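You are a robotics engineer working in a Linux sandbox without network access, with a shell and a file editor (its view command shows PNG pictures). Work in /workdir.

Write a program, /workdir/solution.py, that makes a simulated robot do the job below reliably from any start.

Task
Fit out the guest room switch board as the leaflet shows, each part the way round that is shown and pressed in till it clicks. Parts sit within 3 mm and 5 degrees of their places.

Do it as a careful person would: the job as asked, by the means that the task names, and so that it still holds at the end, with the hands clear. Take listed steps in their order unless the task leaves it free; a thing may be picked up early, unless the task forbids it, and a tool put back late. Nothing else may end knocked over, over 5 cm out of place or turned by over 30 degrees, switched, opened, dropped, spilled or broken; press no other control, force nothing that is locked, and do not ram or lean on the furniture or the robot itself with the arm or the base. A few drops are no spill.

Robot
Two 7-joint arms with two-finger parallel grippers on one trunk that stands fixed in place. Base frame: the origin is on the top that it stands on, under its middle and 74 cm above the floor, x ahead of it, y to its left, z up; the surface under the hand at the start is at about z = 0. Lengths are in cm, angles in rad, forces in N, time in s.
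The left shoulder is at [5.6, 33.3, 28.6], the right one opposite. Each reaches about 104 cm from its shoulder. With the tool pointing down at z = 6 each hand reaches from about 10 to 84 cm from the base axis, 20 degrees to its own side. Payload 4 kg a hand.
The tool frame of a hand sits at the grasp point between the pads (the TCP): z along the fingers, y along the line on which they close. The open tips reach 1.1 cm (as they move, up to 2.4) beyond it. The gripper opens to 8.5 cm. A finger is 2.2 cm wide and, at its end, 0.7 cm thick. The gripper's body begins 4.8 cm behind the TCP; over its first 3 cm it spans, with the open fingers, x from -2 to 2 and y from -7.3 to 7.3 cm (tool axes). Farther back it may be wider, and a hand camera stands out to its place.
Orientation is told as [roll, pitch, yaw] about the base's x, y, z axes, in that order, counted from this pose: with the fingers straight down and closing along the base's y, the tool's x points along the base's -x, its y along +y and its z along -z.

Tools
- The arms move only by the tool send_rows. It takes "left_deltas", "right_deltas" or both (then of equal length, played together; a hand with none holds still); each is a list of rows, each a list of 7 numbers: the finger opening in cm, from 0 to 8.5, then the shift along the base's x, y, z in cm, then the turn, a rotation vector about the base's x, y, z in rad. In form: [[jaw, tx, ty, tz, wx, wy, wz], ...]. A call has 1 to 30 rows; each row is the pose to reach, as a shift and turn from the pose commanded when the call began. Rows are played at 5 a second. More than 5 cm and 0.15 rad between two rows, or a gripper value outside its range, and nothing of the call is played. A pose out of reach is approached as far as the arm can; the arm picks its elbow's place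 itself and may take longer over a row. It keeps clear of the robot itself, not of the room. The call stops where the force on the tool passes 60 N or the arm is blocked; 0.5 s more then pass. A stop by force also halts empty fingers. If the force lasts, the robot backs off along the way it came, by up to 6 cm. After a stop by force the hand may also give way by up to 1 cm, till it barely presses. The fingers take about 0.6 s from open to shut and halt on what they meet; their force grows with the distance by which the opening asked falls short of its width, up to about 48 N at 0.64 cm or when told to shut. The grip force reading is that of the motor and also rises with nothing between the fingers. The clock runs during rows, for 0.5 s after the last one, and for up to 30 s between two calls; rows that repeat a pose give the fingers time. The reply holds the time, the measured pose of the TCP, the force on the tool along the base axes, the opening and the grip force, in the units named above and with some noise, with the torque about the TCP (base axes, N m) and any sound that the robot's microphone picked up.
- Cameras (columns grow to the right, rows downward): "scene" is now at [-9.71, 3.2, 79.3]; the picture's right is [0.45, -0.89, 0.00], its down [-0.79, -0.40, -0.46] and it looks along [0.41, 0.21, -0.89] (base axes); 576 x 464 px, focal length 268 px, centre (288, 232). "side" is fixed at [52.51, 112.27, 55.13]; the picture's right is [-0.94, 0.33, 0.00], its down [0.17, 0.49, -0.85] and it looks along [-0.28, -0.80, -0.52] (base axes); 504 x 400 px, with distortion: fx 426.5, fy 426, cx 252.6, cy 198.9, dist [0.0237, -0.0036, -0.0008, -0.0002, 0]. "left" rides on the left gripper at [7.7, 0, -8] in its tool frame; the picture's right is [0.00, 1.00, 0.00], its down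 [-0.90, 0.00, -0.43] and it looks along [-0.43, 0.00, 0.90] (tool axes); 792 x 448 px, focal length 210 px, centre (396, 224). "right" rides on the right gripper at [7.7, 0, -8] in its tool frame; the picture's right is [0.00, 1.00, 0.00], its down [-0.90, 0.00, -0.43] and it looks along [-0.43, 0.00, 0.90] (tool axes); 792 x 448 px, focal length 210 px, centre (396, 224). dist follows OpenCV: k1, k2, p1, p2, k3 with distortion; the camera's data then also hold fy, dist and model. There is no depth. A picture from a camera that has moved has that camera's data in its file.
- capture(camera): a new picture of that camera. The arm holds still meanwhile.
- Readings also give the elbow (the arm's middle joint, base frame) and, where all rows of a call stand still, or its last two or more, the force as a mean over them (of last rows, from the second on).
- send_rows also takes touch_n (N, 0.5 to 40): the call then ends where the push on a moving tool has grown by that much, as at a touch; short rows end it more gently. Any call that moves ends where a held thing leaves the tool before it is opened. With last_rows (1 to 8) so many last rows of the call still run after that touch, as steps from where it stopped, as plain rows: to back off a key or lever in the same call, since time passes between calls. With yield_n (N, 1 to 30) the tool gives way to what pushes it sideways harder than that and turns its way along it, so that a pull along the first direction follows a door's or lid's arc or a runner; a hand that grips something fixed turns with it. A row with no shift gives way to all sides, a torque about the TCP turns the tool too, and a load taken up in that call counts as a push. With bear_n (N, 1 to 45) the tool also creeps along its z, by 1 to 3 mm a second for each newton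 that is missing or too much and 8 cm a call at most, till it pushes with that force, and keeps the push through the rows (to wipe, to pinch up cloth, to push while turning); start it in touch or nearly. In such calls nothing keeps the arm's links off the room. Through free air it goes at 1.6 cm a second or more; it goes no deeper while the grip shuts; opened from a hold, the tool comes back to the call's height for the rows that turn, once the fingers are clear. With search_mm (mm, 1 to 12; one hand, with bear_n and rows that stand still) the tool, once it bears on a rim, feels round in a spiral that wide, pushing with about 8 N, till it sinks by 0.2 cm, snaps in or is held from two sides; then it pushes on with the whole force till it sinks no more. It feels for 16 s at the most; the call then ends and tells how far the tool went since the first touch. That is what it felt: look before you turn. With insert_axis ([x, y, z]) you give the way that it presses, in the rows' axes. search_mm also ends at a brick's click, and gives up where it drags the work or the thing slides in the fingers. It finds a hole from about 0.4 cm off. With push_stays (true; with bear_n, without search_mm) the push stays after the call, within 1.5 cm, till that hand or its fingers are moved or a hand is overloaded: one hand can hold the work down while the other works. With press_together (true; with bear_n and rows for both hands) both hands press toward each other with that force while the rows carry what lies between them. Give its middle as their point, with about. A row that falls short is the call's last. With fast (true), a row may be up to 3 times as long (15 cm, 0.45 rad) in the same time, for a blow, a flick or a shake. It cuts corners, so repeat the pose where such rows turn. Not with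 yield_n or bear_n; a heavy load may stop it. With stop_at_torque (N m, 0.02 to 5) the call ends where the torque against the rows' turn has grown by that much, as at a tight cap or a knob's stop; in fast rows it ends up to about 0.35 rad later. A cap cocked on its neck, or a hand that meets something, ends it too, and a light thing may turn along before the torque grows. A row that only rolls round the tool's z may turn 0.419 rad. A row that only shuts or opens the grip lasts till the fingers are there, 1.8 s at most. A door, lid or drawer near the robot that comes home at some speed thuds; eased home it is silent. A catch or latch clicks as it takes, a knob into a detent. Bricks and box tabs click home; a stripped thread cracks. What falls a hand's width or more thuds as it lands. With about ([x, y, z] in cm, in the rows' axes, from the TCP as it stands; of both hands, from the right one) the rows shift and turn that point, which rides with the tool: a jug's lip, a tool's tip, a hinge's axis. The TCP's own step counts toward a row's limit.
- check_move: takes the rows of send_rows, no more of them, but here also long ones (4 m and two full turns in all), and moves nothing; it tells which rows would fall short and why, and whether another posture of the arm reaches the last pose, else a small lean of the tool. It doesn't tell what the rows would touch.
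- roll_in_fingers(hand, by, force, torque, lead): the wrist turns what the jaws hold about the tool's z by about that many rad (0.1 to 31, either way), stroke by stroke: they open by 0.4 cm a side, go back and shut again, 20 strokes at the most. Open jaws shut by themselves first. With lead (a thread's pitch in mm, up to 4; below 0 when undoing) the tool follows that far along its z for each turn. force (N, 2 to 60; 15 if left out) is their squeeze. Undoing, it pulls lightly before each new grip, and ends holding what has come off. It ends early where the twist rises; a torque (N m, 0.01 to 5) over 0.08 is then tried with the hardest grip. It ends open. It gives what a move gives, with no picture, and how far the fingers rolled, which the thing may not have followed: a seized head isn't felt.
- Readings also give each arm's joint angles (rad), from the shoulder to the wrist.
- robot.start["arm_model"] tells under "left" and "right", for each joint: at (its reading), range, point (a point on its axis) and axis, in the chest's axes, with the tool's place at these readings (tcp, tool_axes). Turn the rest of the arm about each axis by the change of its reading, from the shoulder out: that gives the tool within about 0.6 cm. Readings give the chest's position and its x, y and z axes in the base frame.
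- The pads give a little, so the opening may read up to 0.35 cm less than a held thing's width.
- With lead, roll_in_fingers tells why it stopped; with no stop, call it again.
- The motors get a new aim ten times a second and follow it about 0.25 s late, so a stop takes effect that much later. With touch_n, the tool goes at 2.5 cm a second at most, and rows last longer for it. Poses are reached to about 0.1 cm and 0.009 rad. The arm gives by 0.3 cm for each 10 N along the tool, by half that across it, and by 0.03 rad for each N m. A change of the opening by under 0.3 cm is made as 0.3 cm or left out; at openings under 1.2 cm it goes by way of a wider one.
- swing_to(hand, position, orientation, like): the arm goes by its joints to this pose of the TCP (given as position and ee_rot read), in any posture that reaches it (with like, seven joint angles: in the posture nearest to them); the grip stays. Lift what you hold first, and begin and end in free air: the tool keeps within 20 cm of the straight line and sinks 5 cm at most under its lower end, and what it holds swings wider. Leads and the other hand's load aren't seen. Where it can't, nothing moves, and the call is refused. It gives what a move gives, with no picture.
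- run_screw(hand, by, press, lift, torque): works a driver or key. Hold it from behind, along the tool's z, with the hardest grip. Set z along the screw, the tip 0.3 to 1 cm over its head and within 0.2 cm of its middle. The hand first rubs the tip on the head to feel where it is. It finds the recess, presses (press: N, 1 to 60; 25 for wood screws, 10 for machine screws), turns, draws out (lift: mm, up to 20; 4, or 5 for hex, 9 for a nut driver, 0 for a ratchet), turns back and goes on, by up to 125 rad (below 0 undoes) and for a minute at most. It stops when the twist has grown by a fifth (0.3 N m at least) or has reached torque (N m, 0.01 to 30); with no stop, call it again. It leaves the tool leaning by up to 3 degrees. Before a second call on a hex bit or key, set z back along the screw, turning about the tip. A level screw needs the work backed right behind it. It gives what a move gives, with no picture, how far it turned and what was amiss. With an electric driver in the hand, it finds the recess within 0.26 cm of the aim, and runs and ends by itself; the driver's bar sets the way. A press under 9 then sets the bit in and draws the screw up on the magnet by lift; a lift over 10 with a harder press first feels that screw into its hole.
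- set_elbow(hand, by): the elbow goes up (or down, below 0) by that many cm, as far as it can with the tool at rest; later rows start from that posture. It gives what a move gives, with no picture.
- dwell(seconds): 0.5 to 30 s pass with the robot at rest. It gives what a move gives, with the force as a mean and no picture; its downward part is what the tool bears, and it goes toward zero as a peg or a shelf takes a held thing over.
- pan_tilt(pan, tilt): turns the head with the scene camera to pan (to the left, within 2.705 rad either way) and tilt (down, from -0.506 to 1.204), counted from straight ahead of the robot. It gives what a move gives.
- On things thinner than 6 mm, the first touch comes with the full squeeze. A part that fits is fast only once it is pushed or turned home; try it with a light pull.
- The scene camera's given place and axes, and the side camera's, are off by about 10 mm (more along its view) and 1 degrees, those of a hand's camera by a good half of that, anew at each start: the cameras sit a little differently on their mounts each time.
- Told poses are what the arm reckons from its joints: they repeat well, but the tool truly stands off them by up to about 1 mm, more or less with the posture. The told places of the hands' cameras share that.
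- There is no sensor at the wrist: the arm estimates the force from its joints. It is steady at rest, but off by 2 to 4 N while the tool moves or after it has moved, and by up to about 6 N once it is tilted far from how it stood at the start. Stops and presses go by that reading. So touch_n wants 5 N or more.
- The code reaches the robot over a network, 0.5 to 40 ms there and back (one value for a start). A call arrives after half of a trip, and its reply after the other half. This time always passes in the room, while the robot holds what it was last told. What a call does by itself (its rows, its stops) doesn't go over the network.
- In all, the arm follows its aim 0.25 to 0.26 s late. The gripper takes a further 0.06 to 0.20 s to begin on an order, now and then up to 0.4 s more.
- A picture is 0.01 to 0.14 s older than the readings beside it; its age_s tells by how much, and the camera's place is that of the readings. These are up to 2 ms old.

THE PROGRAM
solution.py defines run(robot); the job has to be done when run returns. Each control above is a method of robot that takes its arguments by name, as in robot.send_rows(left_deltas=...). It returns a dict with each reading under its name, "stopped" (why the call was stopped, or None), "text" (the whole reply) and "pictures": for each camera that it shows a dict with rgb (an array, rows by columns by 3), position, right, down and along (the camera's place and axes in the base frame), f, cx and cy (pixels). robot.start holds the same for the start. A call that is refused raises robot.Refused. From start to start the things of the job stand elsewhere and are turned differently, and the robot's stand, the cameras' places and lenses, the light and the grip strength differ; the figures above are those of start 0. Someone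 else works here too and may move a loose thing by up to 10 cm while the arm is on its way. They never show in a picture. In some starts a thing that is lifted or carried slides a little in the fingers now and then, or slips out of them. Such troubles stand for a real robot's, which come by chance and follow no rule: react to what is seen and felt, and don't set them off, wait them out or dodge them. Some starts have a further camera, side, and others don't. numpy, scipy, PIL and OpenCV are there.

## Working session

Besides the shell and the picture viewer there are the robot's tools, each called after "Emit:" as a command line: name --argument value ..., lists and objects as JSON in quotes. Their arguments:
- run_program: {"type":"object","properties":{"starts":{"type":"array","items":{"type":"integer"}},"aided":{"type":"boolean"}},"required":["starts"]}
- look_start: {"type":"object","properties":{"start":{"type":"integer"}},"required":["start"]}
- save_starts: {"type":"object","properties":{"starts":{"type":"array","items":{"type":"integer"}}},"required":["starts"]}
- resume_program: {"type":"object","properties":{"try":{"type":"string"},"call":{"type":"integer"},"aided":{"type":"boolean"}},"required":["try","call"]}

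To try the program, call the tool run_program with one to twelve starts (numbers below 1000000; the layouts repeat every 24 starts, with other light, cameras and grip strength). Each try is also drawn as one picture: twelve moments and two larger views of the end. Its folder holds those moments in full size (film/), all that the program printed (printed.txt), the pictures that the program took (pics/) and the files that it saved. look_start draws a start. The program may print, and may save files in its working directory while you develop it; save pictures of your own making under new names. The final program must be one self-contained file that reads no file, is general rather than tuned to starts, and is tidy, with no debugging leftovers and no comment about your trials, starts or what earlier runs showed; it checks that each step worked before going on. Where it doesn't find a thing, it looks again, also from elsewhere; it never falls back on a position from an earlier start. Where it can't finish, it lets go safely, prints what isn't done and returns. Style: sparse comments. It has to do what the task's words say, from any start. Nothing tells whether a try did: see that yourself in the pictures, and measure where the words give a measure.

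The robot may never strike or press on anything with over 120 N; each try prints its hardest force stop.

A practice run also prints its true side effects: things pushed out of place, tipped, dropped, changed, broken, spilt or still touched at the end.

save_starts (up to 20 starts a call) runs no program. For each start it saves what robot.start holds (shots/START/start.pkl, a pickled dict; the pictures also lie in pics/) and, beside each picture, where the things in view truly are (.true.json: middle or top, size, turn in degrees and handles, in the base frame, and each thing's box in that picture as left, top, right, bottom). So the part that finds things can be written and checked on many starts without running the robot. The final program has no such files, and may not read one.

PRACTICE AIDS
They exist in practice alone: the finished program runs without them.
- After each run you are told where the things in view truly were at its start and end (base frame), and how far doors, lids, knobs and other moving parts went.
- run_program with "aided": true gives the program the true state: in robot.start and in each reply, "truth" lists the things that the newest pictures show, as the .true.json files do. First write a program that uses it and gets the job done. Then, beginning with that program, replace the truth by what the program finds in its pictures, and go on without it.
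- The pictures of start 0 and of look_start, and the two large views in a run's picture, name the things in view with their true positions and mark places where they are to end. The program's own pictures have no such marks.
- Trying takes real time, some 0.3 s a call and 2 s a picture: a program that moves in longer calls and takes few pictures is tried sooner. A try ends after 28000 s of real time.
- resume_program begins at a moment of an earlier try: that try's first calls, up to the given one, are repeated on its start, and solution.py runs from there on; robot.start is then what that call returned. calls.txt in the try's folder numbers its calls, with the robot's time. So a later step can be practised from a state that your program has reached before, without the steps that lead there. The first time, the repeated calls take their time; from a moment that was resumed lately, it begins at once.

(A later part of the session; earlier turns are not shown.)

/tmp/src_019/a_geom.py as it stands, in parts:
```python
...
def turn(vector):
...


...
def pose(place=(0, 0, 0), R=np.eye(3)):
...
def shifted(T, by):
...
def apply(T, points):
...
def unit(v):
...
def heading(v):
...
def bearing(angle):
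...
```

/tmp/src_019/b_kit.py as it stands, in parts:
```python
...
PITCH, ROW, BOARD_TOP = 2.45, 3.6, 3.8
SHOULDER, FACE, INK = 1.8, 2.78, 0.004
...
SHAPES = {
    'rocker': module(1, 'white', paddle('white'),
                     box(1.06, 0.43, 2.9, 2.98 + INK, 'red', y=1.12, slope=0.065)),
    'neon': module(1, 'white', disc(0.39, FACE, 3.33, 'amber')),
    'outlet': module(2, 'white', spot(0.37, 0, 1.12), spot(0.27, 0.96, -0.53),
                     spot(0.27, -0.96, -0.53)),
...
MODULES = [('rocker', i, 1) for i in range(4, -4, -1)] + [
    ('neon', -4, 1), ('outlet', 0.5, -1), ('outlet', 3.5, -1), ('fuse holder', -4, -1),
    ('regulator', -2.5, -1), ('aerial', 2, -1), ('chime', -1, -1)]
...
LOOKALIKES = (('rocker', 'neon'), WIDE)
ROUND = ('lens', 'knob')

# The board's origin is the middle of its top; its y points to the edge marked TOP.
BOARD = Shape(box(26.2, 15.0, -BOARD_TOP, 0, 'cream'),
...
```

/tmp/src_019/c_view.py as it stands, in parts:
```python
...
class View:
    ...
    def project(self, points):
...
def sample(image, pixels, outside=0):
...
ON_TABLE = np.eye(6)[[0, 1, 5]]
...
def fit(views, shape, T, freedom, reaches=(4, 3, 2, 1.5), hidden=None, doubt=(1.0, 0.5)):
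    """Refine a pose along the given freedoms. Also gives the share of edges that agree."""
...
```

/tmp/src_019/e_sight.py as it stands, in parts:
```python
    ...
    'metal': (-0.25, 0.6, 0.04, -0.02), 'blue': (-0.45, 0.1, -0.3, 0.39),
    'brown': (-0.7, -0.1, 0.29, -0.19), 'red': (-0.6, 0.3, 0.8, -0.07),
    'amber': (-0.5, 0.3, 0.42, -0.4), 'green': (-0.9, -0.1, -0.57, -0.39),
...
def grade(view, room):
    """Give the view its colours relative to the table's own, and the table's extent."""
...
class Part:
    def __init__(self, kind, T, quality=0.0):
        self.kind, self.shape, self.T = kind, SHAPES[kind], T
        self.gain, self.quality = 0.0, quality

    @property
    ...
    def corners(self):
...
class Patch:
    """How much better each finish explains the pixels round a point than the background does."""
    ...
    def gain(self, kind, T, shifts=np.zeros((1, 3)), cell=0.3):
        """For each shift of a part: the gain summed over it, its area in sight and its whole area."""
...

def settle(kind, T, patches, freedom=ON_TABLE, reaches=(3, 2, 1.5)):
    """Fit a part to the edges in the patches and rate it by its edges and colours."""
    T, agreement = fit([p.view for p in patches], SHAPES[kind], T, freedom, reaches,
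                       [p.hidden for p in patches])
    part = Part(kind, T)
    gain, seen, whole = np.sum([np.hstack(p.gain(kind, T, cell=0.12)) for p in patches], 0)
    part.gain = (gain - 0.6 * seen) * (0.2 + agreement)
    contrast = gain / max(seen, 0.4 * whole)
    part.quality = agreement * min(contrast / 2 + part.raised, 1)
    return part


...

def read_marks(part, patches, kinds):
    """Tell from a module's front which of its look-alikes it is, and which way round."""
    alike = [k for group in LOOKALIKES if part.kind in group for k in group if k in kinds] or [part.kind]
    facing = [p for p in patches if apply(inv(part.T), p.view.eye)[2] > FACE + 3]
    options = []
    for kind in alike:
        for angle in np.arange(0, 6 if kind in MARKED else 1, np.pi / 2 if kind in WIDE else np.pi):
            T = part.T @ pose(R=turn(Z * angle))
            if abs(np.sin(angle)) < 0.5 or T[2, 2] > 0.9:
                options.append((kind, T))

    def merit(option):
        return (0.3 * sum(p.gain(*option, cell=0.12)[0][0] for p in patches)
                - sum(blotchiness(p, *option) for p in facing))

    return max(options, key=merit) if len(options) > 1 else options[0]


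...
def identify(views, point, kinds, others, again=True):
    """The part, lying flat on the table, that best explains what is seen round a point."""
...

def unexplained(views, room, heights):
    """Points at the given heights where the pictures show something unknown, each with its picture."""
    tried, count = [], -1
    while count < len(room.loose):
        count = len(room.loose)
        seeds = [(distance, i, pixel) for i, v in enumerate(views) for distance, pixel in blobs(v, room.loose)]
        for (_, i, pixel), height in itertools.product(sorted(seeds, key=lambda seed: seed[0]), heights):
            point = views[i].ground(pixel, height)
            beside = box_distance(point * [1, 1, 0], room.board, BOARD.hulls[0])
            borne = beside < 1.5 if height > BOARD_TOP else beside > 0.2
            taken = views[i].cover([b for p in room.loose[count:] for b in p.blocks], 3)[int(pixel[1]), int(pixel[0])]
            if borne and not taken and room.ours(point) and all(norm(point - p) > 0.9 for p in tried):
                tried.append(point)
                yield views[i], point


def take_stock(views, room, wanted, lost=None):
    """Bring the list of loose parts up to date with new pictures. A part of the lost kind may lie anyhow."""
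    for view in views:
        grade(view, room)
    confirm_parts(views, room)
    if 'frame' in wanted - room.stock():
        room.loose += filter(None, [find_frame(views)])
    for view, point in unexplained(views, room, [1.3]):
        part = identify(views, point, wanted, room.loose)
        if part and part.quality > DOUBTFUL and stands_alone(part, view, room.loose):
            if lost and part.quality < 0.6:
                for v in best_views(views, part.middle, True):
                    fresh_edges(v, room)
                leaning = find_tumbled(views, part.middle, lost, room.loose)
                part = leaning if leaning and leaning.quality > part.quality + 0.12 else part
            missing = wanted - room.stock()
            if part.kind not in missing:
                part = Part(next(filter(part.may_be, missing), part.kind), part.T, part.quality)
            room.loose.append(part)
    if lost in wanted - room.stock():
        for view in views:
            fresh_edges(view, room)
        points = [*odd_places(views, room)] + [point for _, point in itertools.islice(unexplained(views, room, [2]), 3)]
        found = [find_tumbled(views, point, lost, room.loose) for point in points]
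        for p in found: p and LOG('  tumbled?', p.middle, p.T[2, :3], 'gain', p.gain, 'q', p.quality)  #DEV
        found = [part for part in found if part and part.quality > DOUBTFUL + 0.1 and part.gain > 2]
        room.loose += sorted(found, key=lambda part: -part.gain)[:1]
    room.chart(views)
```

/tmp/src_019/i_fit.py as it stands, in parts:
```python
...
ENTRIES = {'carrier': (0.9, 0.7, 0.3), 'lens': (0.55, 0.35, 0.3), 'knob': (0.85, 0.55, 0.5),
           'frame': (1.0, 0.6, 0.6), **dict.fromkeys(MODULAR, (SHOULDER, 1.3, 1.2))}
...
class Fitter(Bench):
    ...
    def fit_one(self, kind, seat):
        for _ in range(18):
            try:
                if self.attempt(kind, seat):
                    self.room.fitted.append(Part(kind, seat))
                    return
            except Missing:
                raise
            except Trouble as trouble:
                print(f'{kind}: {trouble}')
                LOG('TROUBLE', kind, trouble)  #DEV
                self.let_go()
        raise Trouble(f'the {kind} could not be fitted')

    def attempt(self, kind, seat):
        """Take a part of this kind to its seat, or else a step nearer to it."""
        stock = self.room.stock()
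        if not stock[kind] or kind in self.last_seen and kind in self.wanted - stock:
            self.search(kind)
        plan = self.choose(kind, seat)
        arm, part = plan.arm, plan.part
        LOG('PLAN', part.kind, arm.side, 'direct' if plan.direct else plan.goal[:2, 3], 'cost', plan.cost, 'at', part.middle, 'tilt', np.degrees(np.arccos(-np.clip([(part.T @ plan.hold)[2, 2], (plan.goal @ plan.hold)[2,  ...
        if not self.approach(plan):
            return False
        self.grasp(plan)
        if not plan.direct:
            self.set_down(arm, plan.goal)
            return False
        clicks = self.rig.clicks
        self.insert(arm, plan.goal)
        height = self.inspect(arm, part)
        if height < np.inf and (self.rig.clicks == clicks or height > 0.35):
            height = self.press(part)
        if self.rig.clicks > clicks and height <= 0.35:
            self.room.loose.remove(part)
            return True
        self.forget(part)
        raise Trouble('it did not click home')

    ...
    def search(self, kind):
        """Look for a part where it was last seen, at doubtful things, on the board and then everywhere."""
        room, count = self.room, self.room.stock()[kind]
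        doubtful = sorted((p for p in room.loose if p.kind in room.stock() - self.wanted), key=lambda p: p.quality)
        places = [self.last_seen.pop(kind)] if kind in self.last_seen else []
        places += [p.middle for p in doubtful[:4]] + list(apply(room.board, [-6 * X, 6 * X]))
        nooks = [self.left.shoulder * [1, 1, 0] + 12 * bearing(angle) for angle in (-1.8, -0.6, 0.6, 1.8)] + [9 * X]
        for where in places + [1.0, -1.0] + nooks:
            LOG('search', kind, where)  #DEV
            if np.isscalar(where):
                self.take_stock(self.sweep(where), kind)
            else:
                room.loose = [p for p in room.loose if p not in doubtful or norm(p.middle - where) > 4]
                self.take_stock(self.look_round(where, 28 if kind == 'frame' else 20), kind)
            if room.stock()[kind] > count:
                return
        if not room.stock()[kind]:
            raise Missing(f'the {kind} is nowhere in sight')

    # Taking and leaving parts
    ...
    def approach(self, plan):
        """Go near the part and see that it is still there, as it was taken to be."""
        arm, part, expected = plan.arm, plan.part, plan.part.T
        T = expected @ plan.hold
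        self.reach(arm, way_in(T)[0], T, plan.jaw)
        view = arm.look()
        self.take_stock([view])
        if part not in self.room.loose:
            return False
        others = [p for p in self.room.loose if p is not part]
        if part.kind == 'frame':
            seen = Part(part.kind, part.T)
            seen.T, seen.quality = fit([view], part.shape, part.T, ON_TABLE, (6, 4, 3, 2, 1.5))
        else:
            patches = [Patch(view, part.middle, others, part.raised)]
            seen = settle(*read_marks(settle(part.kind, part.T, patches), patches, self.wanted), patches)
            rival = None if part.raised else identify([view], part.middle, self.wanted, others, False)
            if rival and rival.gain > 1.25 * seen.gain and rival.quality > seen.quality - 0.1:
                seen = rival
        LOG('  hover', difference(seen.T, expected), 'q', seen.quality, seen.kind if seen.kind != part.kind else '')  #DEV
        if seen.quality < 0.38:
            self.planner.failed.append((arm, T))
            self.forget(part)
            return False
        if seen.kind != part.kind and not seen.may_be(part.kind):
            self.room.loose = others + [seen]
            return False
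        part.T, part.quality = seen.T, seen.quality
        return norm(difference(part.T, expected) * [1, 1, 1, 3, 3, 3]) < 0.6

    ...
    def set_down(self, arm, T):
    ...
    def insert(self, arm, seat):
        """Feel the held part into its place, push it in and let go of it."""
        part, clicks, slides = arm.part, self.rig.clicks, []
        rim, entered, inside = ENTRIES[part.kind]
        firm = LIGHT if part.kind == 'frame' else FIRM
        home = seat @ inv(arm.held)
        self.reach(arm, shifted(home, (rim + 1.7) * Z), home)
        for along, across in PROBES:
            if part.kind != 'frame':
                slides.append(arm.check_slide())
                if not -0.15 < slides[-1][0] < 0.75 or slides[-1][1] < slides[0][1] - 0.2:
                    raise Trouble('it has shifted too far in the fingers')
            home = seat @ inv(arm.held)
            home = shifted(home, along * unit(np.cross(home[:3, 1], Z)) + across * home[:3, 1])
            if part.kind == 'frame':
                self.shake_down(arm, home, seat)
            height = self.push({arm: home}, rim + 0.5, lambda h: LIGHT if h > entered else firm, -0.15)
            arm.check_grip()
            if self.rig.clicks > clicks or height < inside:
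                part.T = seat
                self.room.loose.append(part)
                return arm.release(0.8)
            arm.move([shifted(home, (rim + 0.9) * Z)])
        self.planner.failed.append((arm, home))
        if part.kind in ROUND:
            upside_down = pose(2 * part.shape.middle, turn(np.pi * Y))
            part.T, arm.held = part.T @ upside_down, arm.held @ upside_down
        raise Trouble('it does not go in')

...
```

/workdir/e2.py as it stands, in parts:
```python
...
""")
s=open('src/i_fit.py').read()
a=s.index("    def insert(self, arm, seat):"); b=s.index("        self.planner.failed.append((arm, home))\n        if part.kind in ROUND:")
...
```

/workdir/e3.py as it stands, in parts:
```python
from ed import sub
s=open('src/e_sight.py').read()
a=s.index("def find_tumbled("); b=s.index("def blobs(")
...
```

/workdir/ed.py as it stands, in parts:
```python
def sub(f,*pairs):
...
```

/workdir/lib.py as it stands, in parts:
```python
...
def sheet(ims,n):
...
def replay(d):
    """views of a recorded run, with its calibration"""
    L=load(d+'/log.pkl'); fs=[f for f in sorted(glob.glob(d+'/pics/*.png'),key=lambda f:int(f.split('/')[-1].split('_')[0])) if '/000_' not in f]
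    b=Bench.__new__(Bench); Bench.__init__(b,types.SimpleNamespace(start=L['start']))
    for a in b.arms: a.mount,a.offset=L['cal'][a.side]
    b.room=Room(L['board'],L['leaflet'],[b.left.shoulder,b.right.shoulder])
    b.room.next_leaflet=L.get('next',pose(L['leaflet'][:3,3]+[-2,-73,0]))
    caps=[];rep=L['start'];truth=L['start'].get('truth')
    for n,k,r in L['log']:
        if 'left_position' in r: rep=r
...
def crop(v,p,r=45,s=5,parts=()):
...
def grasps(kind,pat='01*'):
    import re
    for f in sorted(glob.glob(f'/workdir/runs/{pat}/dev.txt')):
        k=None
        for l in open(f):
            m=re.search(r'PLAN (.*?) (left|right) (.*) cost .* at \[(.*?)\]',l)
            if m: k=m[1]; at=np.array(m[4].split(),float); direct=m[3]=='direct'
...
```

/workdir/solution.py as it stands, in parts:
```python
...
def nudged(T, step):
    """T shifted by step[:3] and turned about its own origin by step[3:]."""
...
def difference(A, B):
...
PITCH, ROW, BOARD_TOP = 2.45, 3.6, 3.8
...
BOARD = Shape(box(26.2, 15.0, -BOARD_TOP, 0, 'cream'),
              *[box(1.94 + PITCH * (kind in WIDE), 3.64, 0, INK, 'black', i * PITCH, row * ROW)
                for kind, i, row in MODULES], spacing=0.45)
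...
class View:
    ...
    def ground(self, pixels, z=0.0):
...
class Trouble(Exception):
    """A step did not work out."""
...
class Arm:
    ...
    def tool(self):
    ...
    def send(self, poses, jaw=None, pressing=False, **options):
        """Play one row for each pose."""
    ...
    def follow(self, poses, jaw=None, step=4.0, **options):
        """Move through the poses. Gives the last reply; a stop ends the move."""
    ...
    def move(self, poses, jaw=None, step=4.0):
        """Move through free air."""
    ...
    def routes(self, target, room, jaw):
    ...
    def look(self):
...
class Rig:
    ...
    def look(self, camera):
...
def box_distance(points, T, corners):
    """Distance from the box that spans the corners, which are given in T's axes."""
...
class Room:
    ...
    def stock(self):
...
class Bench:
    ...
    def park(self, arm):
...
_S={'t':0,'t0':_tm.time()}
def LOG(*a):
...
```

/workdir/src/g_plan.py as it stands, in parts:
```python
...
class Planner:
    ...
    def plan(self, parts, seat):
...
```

```bash
cd /workdir && cat > v3.py <<'E'
from lib import *
import sys,re
ims=[]
cache={}
for a in sys.argv[2:]:
    d,p,x,y,z=a.split(':')
    if d not in cache: cache[d]=replay('runs/'+d)
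    b,view,n,L=cache[d]
    v=view(int(p)-1)
    c=cv2.resize(crop(v,np.array([x,y,z],float),int(sys.argv[1]),8),(300,300),interpolation=cv2.INTER_AREA)
    cv2.putText(c,f'{d[-2:]} p{p}',(5,20),0,.6,(0,0,255),2)
    ims.append(c)
cv2.imwrite('v/a.png',sheet(ims,4))
E
python3 v3.py 28 019_start28:129:18.2:32.6:.6 019_start28:141:29.64:7.18:.6 019_start28:162:26.33:10.84:.6 019_start28:135:30.15:9.78:.7 019_start30:129:39.94:-.19:.6 019_start31:139:17.98:6.48:.6 019_start33:141:37.53:54.55:.6 019_start32:132:43.89:-1.37:.6 019_start33:145:15.2:29.84:.6 019_start33:150:18.95:33.77:.6 019_start33:167:11.61:-3.31:.6 019_start32:173:20.56:31.29:1.3
```

```text
(no output)
```

View /workdir/v/a.png

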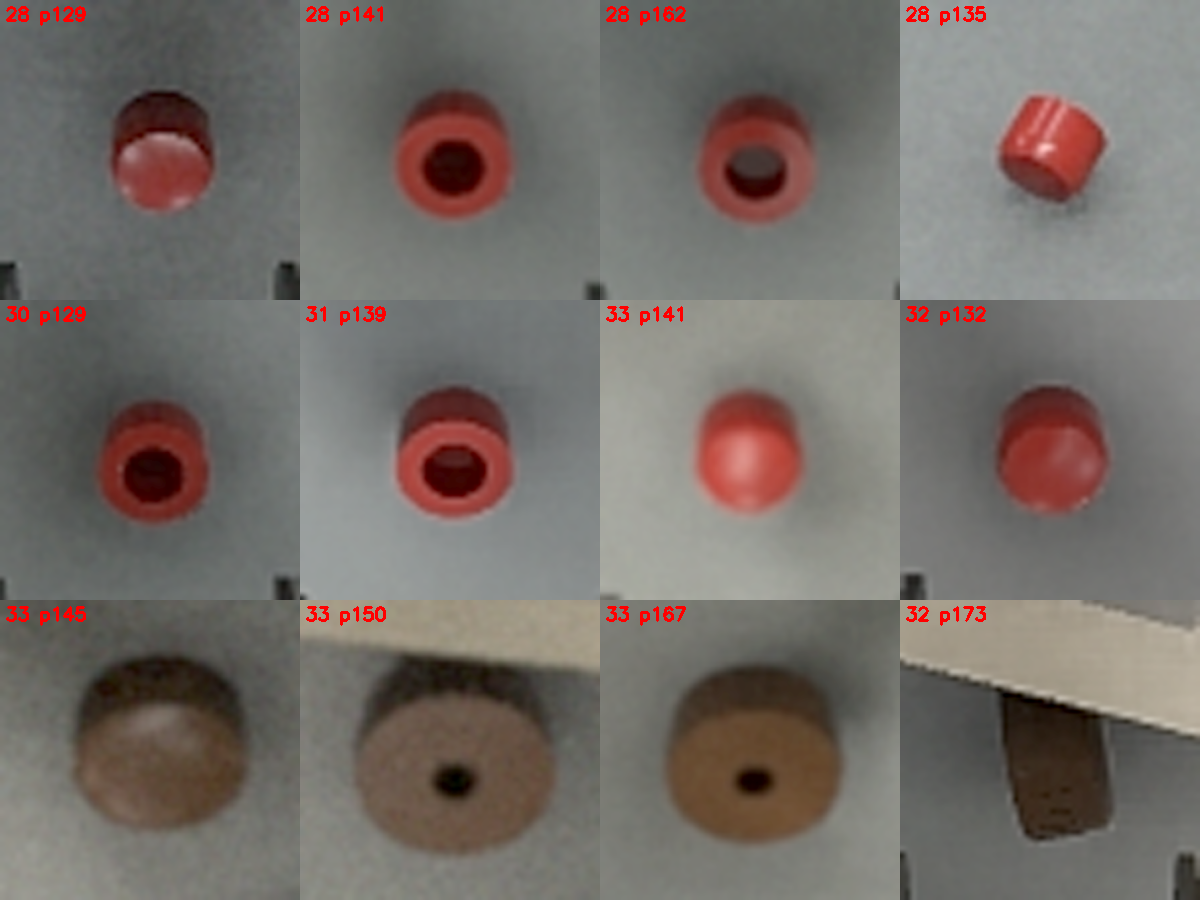

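```bash
cd /workdir && cat ed.py && cat > e6.py <<'E'
from ed import sub
sub('src/b_kit.py', "ROUND = ('lens', 'knob')\n", "ROUND = ('lens', 'knob')\nSOCKETS = {'lens': 0.41, 'knob': 0.28}\n")
sub('src/e_sight.py', '''def settle(kind, T, patches, freedom=ON_TABLE, reaches=(3, 2, 1.5)):
    """Fit a part to the edges in the patches and rate it by its edges and colours."""
    T, agreement = fit([p.view for p in patches], SHAPES[kind], T, freedom, reaches,
                       [p.hidden for p in patches])
''', '''def settle(kind, start, patches, freedom=ON_TABLE):
    """Fit a part to the edges in the patches and rate it by its edges and colours."""
    T, agreement = fit([p.view for p in patches], SHAPES[kind], start, freedom, (3, 2, 1.5),
                       [p.hidden for p in patches])
    if kind in ROUND:
        T = T @ pose(R=turn(-Z * heading(inv(start) @ T[:, 0])))
''', '''def read_marks(part, patches, kinds):
    """Tell from a module's front which of its look-alikes it is, and which way round."""
''', '''def read_socket(part, patches):
    """The pose of a lens or knob that has its underside where the dark socket is seen."""
    shape, socket, votes = part.shape, SOCKETS[part.kind], 0.0
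    circle = np.array([bearing(angle) for angle in np.arange(12) * np.pi / 6])
    for patch, (z, outward) in itertools.product(patches, ((0, -1), (shape.high[2], 1))):
        facing = outward * unit(apply(inv(part.T), patch.view.eye) - z * Z)[2]
        pixels = patch.view.project(apply(part.T, np.multiply.outer((socket / 3, 0.59), circle) + z * Z))
        if facing > 0.25 and sample(patch.hidden, pixels, 1).mean() < 0.2:
            inner, outer = np.median(np.log(sample(patch.view.rgb[..., 0], pixels) + 12), axis=1)
            votes -= outward * facing ** 2 * (outer - inner - 0.2)
    return part.T if votes >= 0 else part.T @ pose(2 * shape.middle, turn(np.pi * Y))


def read_marks(part, patches, kinds):
    """Tell from a part's front which of its look-alikes it is, and which way round."""
    if part.kind in ROUND:
        return part.kind, read_socket(part, patches)
''')
sub('src/i_fit.py', '''        if part.kind in ROUND:
            upside_down = pose(2 * part.shape.middle, turn(np.pi * Y))
            part.T, arm.held = part.T @ upside_down, arm.held @ upside_down
''', '', '''            self.set_down(arm, plan.goal)
            return False
''', '''            self.set_down(arm, plan.goal)
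            part.T = shifted(part.T, -min(part.T[2, 3], *part.corners[:, 2]) * Z)
            return False
''')
E
python3 e6.py; grep -n "settle(" src/*.py | grep -v "def " | cut -c1-160
cat > t9.py <<'E'
from lib import *
import re,sys
# every hover on a round part in these runs: darkness of the middle
for d in sorted(glob.glob('runs/01[679]_*')):
    if not glob.glob(d+'/log.pkl'): continue
    b,view,n,L=replay(d); k=None; out=[]
    for l in open(d+'/dev.txt'):
        m=re.search(r'PLAN (.*?) (left|right) (.*) cost .* at \[(.*?)\]',l)
        if m: k=m[1]; at=np.array(m[4].split(),float)
        if ' hover ' in l and k in ROUND and at[2]<.62 and len(out)<9:
            p=int(re.search(r' p(\d+)',l)[1]); v=grade(view(p-1),b.room)
            pa=[Patch(v,at,[],False)]; P=settle(k,pose(at*[1,1,0]),pa)
            circle=np.array([bearing(a) for a in np.arange(12)*np.pi/6])
            px=v.project(apply(P.T,np.multiply.outer((SOCKETS[k]/3,.59),circle)+P.shape.high[2]*Z))
            i,o=np.median(np.log(sample(v.rgb[...,0],px)+12),axis=1)
            out.append(f'{k[0]}{p}:{o-i:.2f}'+('*' if read_socket(P,pa)[2,2]<0 else ''))
    print(d[5:],*out)
E
python3 t9.py
```

```text
def sub(f,*pairs):
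    s=open('/workdir/src/'+f).read()
    for a,b in zip(pairs[::2],pairs[1::2]):
        assert s.count(a)==1,(f,a,s.count(a)); s=s.replace(a,b)
    open('/workdir/src/'+f,'w').write(s)
src/e_sight.py:253:    parts = [settle(kind, T, patches) for merit, kind, T in guesses if merit > max(0.5, 0.6 * guesses[0].merit)]
src/e_sight.py:259:    return settle(*read_marks(part, patches, kinds), patches)
src/e_sight.py:393:        part = settle(kind, guess.T, patches, ANY_WAY)
src/e_sight.py:397:    part = settle(*read_marks(best, patches, [kind]), patches, ANY_WAY)
src/e_sight.py:412:            again = settle(part.kind, part.T, patches)
src/i_fit.py:155:            seen = settle(*read_marks(settle(part.kind, part.T, patches), patches, self.wanted), patches)Traceback (most recent call last):
  File "/workdir/e6.py", line 2, in <module>
    sub('src/b_kit.py', "ROUND = ('lens', 'knob')\n", "ROUND = ('lens', 'knob')\nSOCKETS = {'lens': 0.41, 'knob': 0.28}\n")
    ~~~^^^^^^^^^^^^^^^^^^^^^^^^^^^^^^^^^^^^^^^^^^^^^^^^^^^^^^^^^^^^^^^^^^^^^^^^^^^^^^^^^^^^^^^^^^^^^^^^^^^^^^^^^^^^^^^^^^^^
  File "/workdir/ed.py", line 2, in sub
    s=open('/workdir/src/'+f).read()
      ~~~~^^^^^^^^^^^^^^^^^^^
FileNotFoundError: [Errno 2] No such file or directory: '/workdir/src/src/b_kit.py'
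Traceback (most recent call last):
  File "/workdir/t9.py", line 14, in <module>
    px=v.project(apply(P.T,np.multiply.outer((SOCKETS[k]/3,.59),circle)+P.shape.high[2]*Z))
                                              ^^^^^^^
NameError: name 'SOCKETS' is not defined
```

```bash
cd /workdir && grep -c SOCKETS src/*.py; sed -i "s#sub('src/#sub('#" e6.py && python3 e6.py && grep -c SOCKETS src/b_kit.py src/e_sight.py && python3 t9.py
```

```text
src/a_geom.py:0
src/b_kit.py:0
src/c_view.py:0
src/d_arm.py:0
src/e_sight.py:0
src/f_room.py:0
src/g_plan.py:0
src/h_job.py:0
src/i_fit.py:0
src/b_kit.py:1
src/e_sight.py:1
016_start26 l111:-0.07 l116:-0.12 l122:-0.12 k126:-0.15
016_start27 l155:-0.07 k159:-0.13
016_start34
016_start39 l103:-0.13 k107:0.01 k113:0.02
016_start4 l109:-0.09 k115:0.04 k125:-0.03 k126:0.01 k134:0.07 k139:0.01 k140:0.03 k152:0.10 k153:-0.04
016_start46
016_start53
017_start11 l94:-0.08 k98:-0.04 k99:-0.04 k100:-0.04 k101:-0.05 k102:0.03
017_start13 l97:-0.05 k101:0.02
017_start14 l94:-0.23 k98:0.03 k99:-0.14
017_start16
017_start17 l96:-0.09 k100:-0.03
017_start18 l98:-0.10 k102:0.02 k103:0.01 k104:-0.00 k105:0.03 k106:0.02 k107:0.00 k108:0.01 k109:-0.00
017_start7 l94:-0.07 k98:0.02 k99:0.01 k100:0.02
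019_start28 l129:-0.02 l130:-0.08 l132:-0.10 l133:-0.13 l141:1.25* l142:1.11* l143:1.12* l144:1.21* l145:1.20*
019_start30 l125:-0.12 l126:-0.13 l129:1.00* l147:1.06* l165:1.24* l181:0.75* l186:0.75* l187:0.72* l191:0.69*
019_start31 l136:-0.13 l139:1.13* l155:0.92* l160:0.83* l161:0.81* l177:1.00* l193:1.24* l209:0.98* l210:1.02*
019_start32 l132:-0.07 l138:-0.11 l159:-0.24 k163:0.02 k164:-0.01 k165:-0.00 k166:0.04 k167:0.05 k168:0.04
019_start33 l130:-0.09 l141:-0.13 k145:0.08 k150:1.49* k151:1.58* k167:1.33* k183:1.42* k184:1.50* k185:1.43*
019_start35 l111:-0.12 l118:1.23* l134:0.75* l150:0.58* l155:0.61* l156:0.67* l157:0.60* l162:0.60* l178:0.69*
```

```bash
cd /workdir && sed -i 's/(outer - inner - 0.2)/(outer - inner - 0.3)/' src/e_sight.py && cat > t10.py <<'E'
from lib import *
b,view,n,L=replay('runs/019_start32')
b.room.fitted=[Part(k,b.room.board@pose([i*PITCH,r*ROW,-SHOULDER])) for k,i,r in MODULES]
vs=[grade(view(i-1),b.room) for i in (170,171,172)]
P=identify(vs,np.array([20.56,31.29,1.29]),['knob'],[])
print(P.T,P.quality)
for p in (173,177,181):
    v=grade(view(p-1),b.room); pa=Patch(v,P.middle,[],False)
    print(p,pa.gain('knob',P.T),fit([v],P.shape,P.T,ON_TABLE,(3,2,1.5),[pa.hidden])[1],settle('knob',P.T,[pa]).quality, v.tone[tuple(np.round(v.project(P.middle+Z)).astype(int)[::-1])])
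E
python3 t10.py; awk '/DROP knob/{f=1} f' runs/019_start32/dev.txt | cut -c1-150 | head -14
```

```text
[[ 0.     0.901  0.434 20.297]
 [-0.     0.434 -0.901 31.829]
 [-1.     0.     0.     1.286]
 [ 0.     0.     0.     1.   ]] 0.9186046511627907
173 (array([1.781], dtype=float32), array([2.34]), 3.69) 0.72 0.30435175564936817 [-0.969  0.314 -0.286]
177 (array([2.246], dtype=float32), array([2.52]), 3.69) 0.7307692307692307 0.3278709446319092 [-0.979  0.32  -0.32 ]
181 (array([4.294], dtype=float32), array([2.79]), 3.78) 0.6923076923076923 0.49408412600129303 [-0.855  0.306 -0.172]
[1043 p169 1457s] DROP knob [25.84 27.37 10.3 ]
[1045 p169 1459s] TROUBLE knob test drop
[1047 p169 1462s] search knob [25.98 27.19  2.5 ]
[1059 p172 1483s]   new knob [20.56 31.29  1.29] [-1.  0.  0.] 0.93
[1059 p172 1483s] PLAN knob right [13.6  15.95] cost 8.796 at [20.56 31.29  1.29] tilt [0. 0.] jaw 3.048
[1062 p173 1496s]   gone knob [20.56 31.29  1.29]
[1062 p173 1496s] search knob [20.56 31.29  1.29]
[1071 p176 1507s]   new knob [20.58 31.29  1.29] [-1.  0.  0.] 0.888
[1071 p176 1507s] PLAN knob right [12.74 16.54] cost 8.688 at [20.58 31.29  1.29] tilt [0. 0.] jaw 3.044
[1074 p177 1520s]   hover [-0.01 -0.03  0.    0.   -0.    0.04] q 0.328 
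[1074 p177 1520s] search knob [20.58 31.29  1.29]
[1083 p180 1531s]   new knob [20.56 31.3   1.29] [-1.  0.  0.] 0.872
[1083 p180 1531s] PLAN knob right [13.6  15.96] cost 9.263 at [20.56 31.3   1.29] tilt [0. 0.] jaw 3.595
[1086 p181 1545s]   hover [ 0.   -0.01  0.   -0.    0.   -0.02] q 0.544 
```

```bash
cd /workdir && awk '/DROP knob/{f=1} f' runs/019_start32/dev.txt | grep -v -E "check_move|set_elbow|slide" | cut -c1-150 | sed -n 15,50p; cat runs/019_start32/printed.txt | tail -4 | cut -c1-200
```

```text
[1089 p182 1549s]   grasped op -0.745 off [-0.    0.   -0.05] ag 0.235
[1090 p182 1550s]   detour
[1097 p182 1558s]   push down 1.12/0 0.91/-1 0.61/-0 0.27/-1 0.00/1 side [-0.02  0.08] [-1.3 -0.5]
[1097 p182 1558s]   set down [-0.02  0.08  0.  ]
[1099 p182 1560s] PLAN knob right [13. 16.] cost 5.275 at [13.   16.    1.29] tilt [56. 34.] jaw 3.971
[1104 p183 1570s]   hover [-0.21  0.09  0.   -0.    0.   -0.44] q 0.826 
[1104 p183 1570s] PLAN knob right [15.52  6.7 ] cost 10.409 at [12.87 16.34  1.29] tilt [0. 0.] jaw 3.971
[1109 p184 1581s]   hover [-0.01 -0.01  0.    0.   -0.   -0.02] q 0.717 
[1112 p185 1585s]   grasped op 0.029 off [0.   0.   0.03] ag 0.4
[1121 p185 1592s]   push down 1.22/0 0.91/1 0.66/-0 0.35/1 0.13/1 -0.02/5 side [0.02 0.06] [2.4 0.5]
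[1121 p185 1592s]   set down [ 0.02  0.06 -0.02]
[1123 p185 1595s] PLAN knob right [13. 13.] cost 5.378 at [15.    7.    1.29] tilt [56. 34.] jaw 3.971
[1123 p185 1595s]   detour
[1126 p186 1602s]   hover [-0.01  0.06  0.    0.    0.    0.02] q 0.87 
[1129 p187 1606s]   grasped op 0.029 off [0.02 0.   0.02] ag 0.611
[1142 p187 1630s]   push down 1.24/0 0.88/-0 0.59/-1 0.34/-1 0.01/-0 side [ 0.02 -0.02] [0.3 0. ]
[1142 p187 1630s]   set down [ 0.02 -0.02  0.01]
[1144 p187 1632s] PLAN knob right direct cost 0.443 at [13.   13.    1.18] tilt [0. 0.] jaw 3.971
[1145 p187 1632s]   detour
[1150 p187 1642s]    < send_rows right hand out of reach, approached as far as the arm can: row 9 (row 9: the arm would meet the robot's body; short b
[1150 p187 1642s] TROUBLE knob the arm fell short
[1151 p187 1643s]    < send_rows right hand out of reach, approached as far as the arm can: row 1 (row 1: the arm would meet the robot's body; short b
[1151 p187 1643s] PLAN knob right direct cost 0.443 at [13.   13.    1.18] tilt [0. 0.] jaw 3.971
[1154 p188 1648s]   hover [ 0.    0.02  0.    0.    0.   -0.3 ] q 0.933 
[1154 p188 1648s] PLAN knob right direct cost 0.447 at [13.   13.02  1.18] tilt [0. 0.] jaw 3.971
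[1157 p189 1650s]   hover [0.03 0.02 0.   0.   0.   0.19] q 0.933 
[1160 p190 1655s]   grasped op 0.029 off [ 0.1  -0.    0.01] ag 0.556
[1168 p191 1661s]   push False 1.45/0 1.45/6 1.45/12 1.45/13 side [0.02 0.01] [-0.6 -5.1]
[1171 p192 1663s] TROUBLE knob it has shifted too far in the fingers
[1178 p192 1669s]   push down 1.15/0 0.88/-1 0.61/0 0.33/1 0.02/-0 side [ 0.   -0.07] [-0.2 -0.1]
[1178 p192 1669s]   set down [ 0.   -0.07  0.02]
[1180 p192 1672s] PLAN knob right direct cost 0.445 at [13.03 13.03  1.18] tilt [0. 0.] jaw 3.971
[1183 p193 1674s]   hover [-0.19  0.04  0.    0.    0.   -0.32] q 0.956 
[1183 p193 1674s] PLAN knob right direct cost 0.445 at [12.84 13.07  1.18] tilt [0. 0.] jaw 3.971
[1186 p194 1676s]   hover [ 0.05  0.05  0.    0.    0.   -0.28] q 0.911 
[1186 p194 1676s] PLAN knob right direct cost 0.449 at [12.89 13.13  1.18] tilt [0. 0.] jaw 3.971
knob: the arm fell short
knob: it has shifted too far in the fingers
knob: it has shifted too far in the fingers
Stopped: the knob could not be fitted. Not fitted: knob, frame.
```

```bash
cd /workdir && cat > e7.py <<'E'
from ed import sub
sub('e_sight.py', "'brown': (-0.7, -0.1, 0.29, -0.19)", "'brown': (-0.95, -0.1, 0.29, -0.19)",
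'''        self.gain, self.quality = 0.0, quality
''','''        self.gain, self.quality, self.found_again = 0.0, quality, False
''',
'''def unexplained(views, room, heights):
    """Points at the given heights where the pictures show something unknown, each with its picture."""''',
'''def unexplained(views, room, height):
    """Points over the table where the pictures show something unknown, each with its picture."""''',
'''        for (_, i, pixel), height in itertools.product(sorted(seeds, key=lambda seed: seed[0]), heights):
            point = views[i].ground(pixel, height)
            beside = box_distance(point * [1, 1, 0], room.board, BOARD.hulls[0])
            borne = beside < 1.5 if height > BOARD_TOP else beside > 0.2
''','''        for _, i, pixel in sorted(seeds, key=lambda seed: seed[0]):
            point = views[i].ground(pixel, height)
            beside = box_distance(point * [1, 1, 0], room.board, BOARD.hulls[0]) > 0.2
''', "if borne and not taken", "if beside and not taken",
"unexplained(views, room, [1.3])", "unexplained(views, room, 1.3)",
"unexplained(views, room, [2])", "unexplained(views, room, 2)")
sub('i_fit.py', '''            if room.stock()[kind] > count:
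                return
''','''            if room.stock()[kind] > count:
                for part in room.loose:
                    part.found_again = part.quality > 0.6 and norm(part.middle - where) < 0.2
                return
''', '''        view = arm.look()
        self.take_stock([view])
        if part not in self.room.loose:
            return False
''','''        if part.found_again:
            part.found_again = False
            return True
        view = arm.look()
        self.take_stock([view])
        if part not in self.room.loose:
            return False
''', "for _ in range(18):", "for _ in range(24):")
E
python3 e7.py && cat > x_drop2.py <<'E'

_ins=Fitter.insert; _done=Counter()
def _g(self): return _S.setdefault('g',np.random.default_rng(int(abs(self.room.board[0,3])*1e6)))
def _drop(self,arm,seat):
    g=_g(self); k=arm.part.kind; key=len(self.steps)
    if _done[key] or g.random()>{'frame':.4,'lens':1,'knob':1}.get(k,0): return _ins(self,arm,seat)
    _done[key]+=1
    home=shifted(seat@inv(arm.held),(ENTRIES[k][0]+1.7)*Z); self.park(self.left if arm is self.right else self.right)
    way=next(arm.routes(home,self.room,0),None)
    if way is None: return _ins(self,arm,seat)
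    dense=[arm.goal]
    for T in way:
        a,d=dense[-1],difference(T,dense[-1]); n=int(max(norm(d[:3])/4,norm(d[3:])/.125))+1
        dense+=[nudged(a,d*i/n) for i in range(1,n+1)]
    j=int(g.uniform(.3,1)*(len(dense)-4))+1
    arm.move(dense[:j+1])
    arm.follow(dense[j+1:j+3],arm.opening+1.0,4.5)
    LOG('DROP',k,arm.tool[:3,3]); _S['at']=1
    arm.send([shifted(arm.goal,3*Z)]); arm.send([arm.goal],0)
    raise Trouble('test drop')
Fitter.insert=_drop
E
./mk.sh && rm -rf /tmp/src_020 && cp -r src /tmp/src_020 && grep -c "test drop" solution.py
```

```text
0
```

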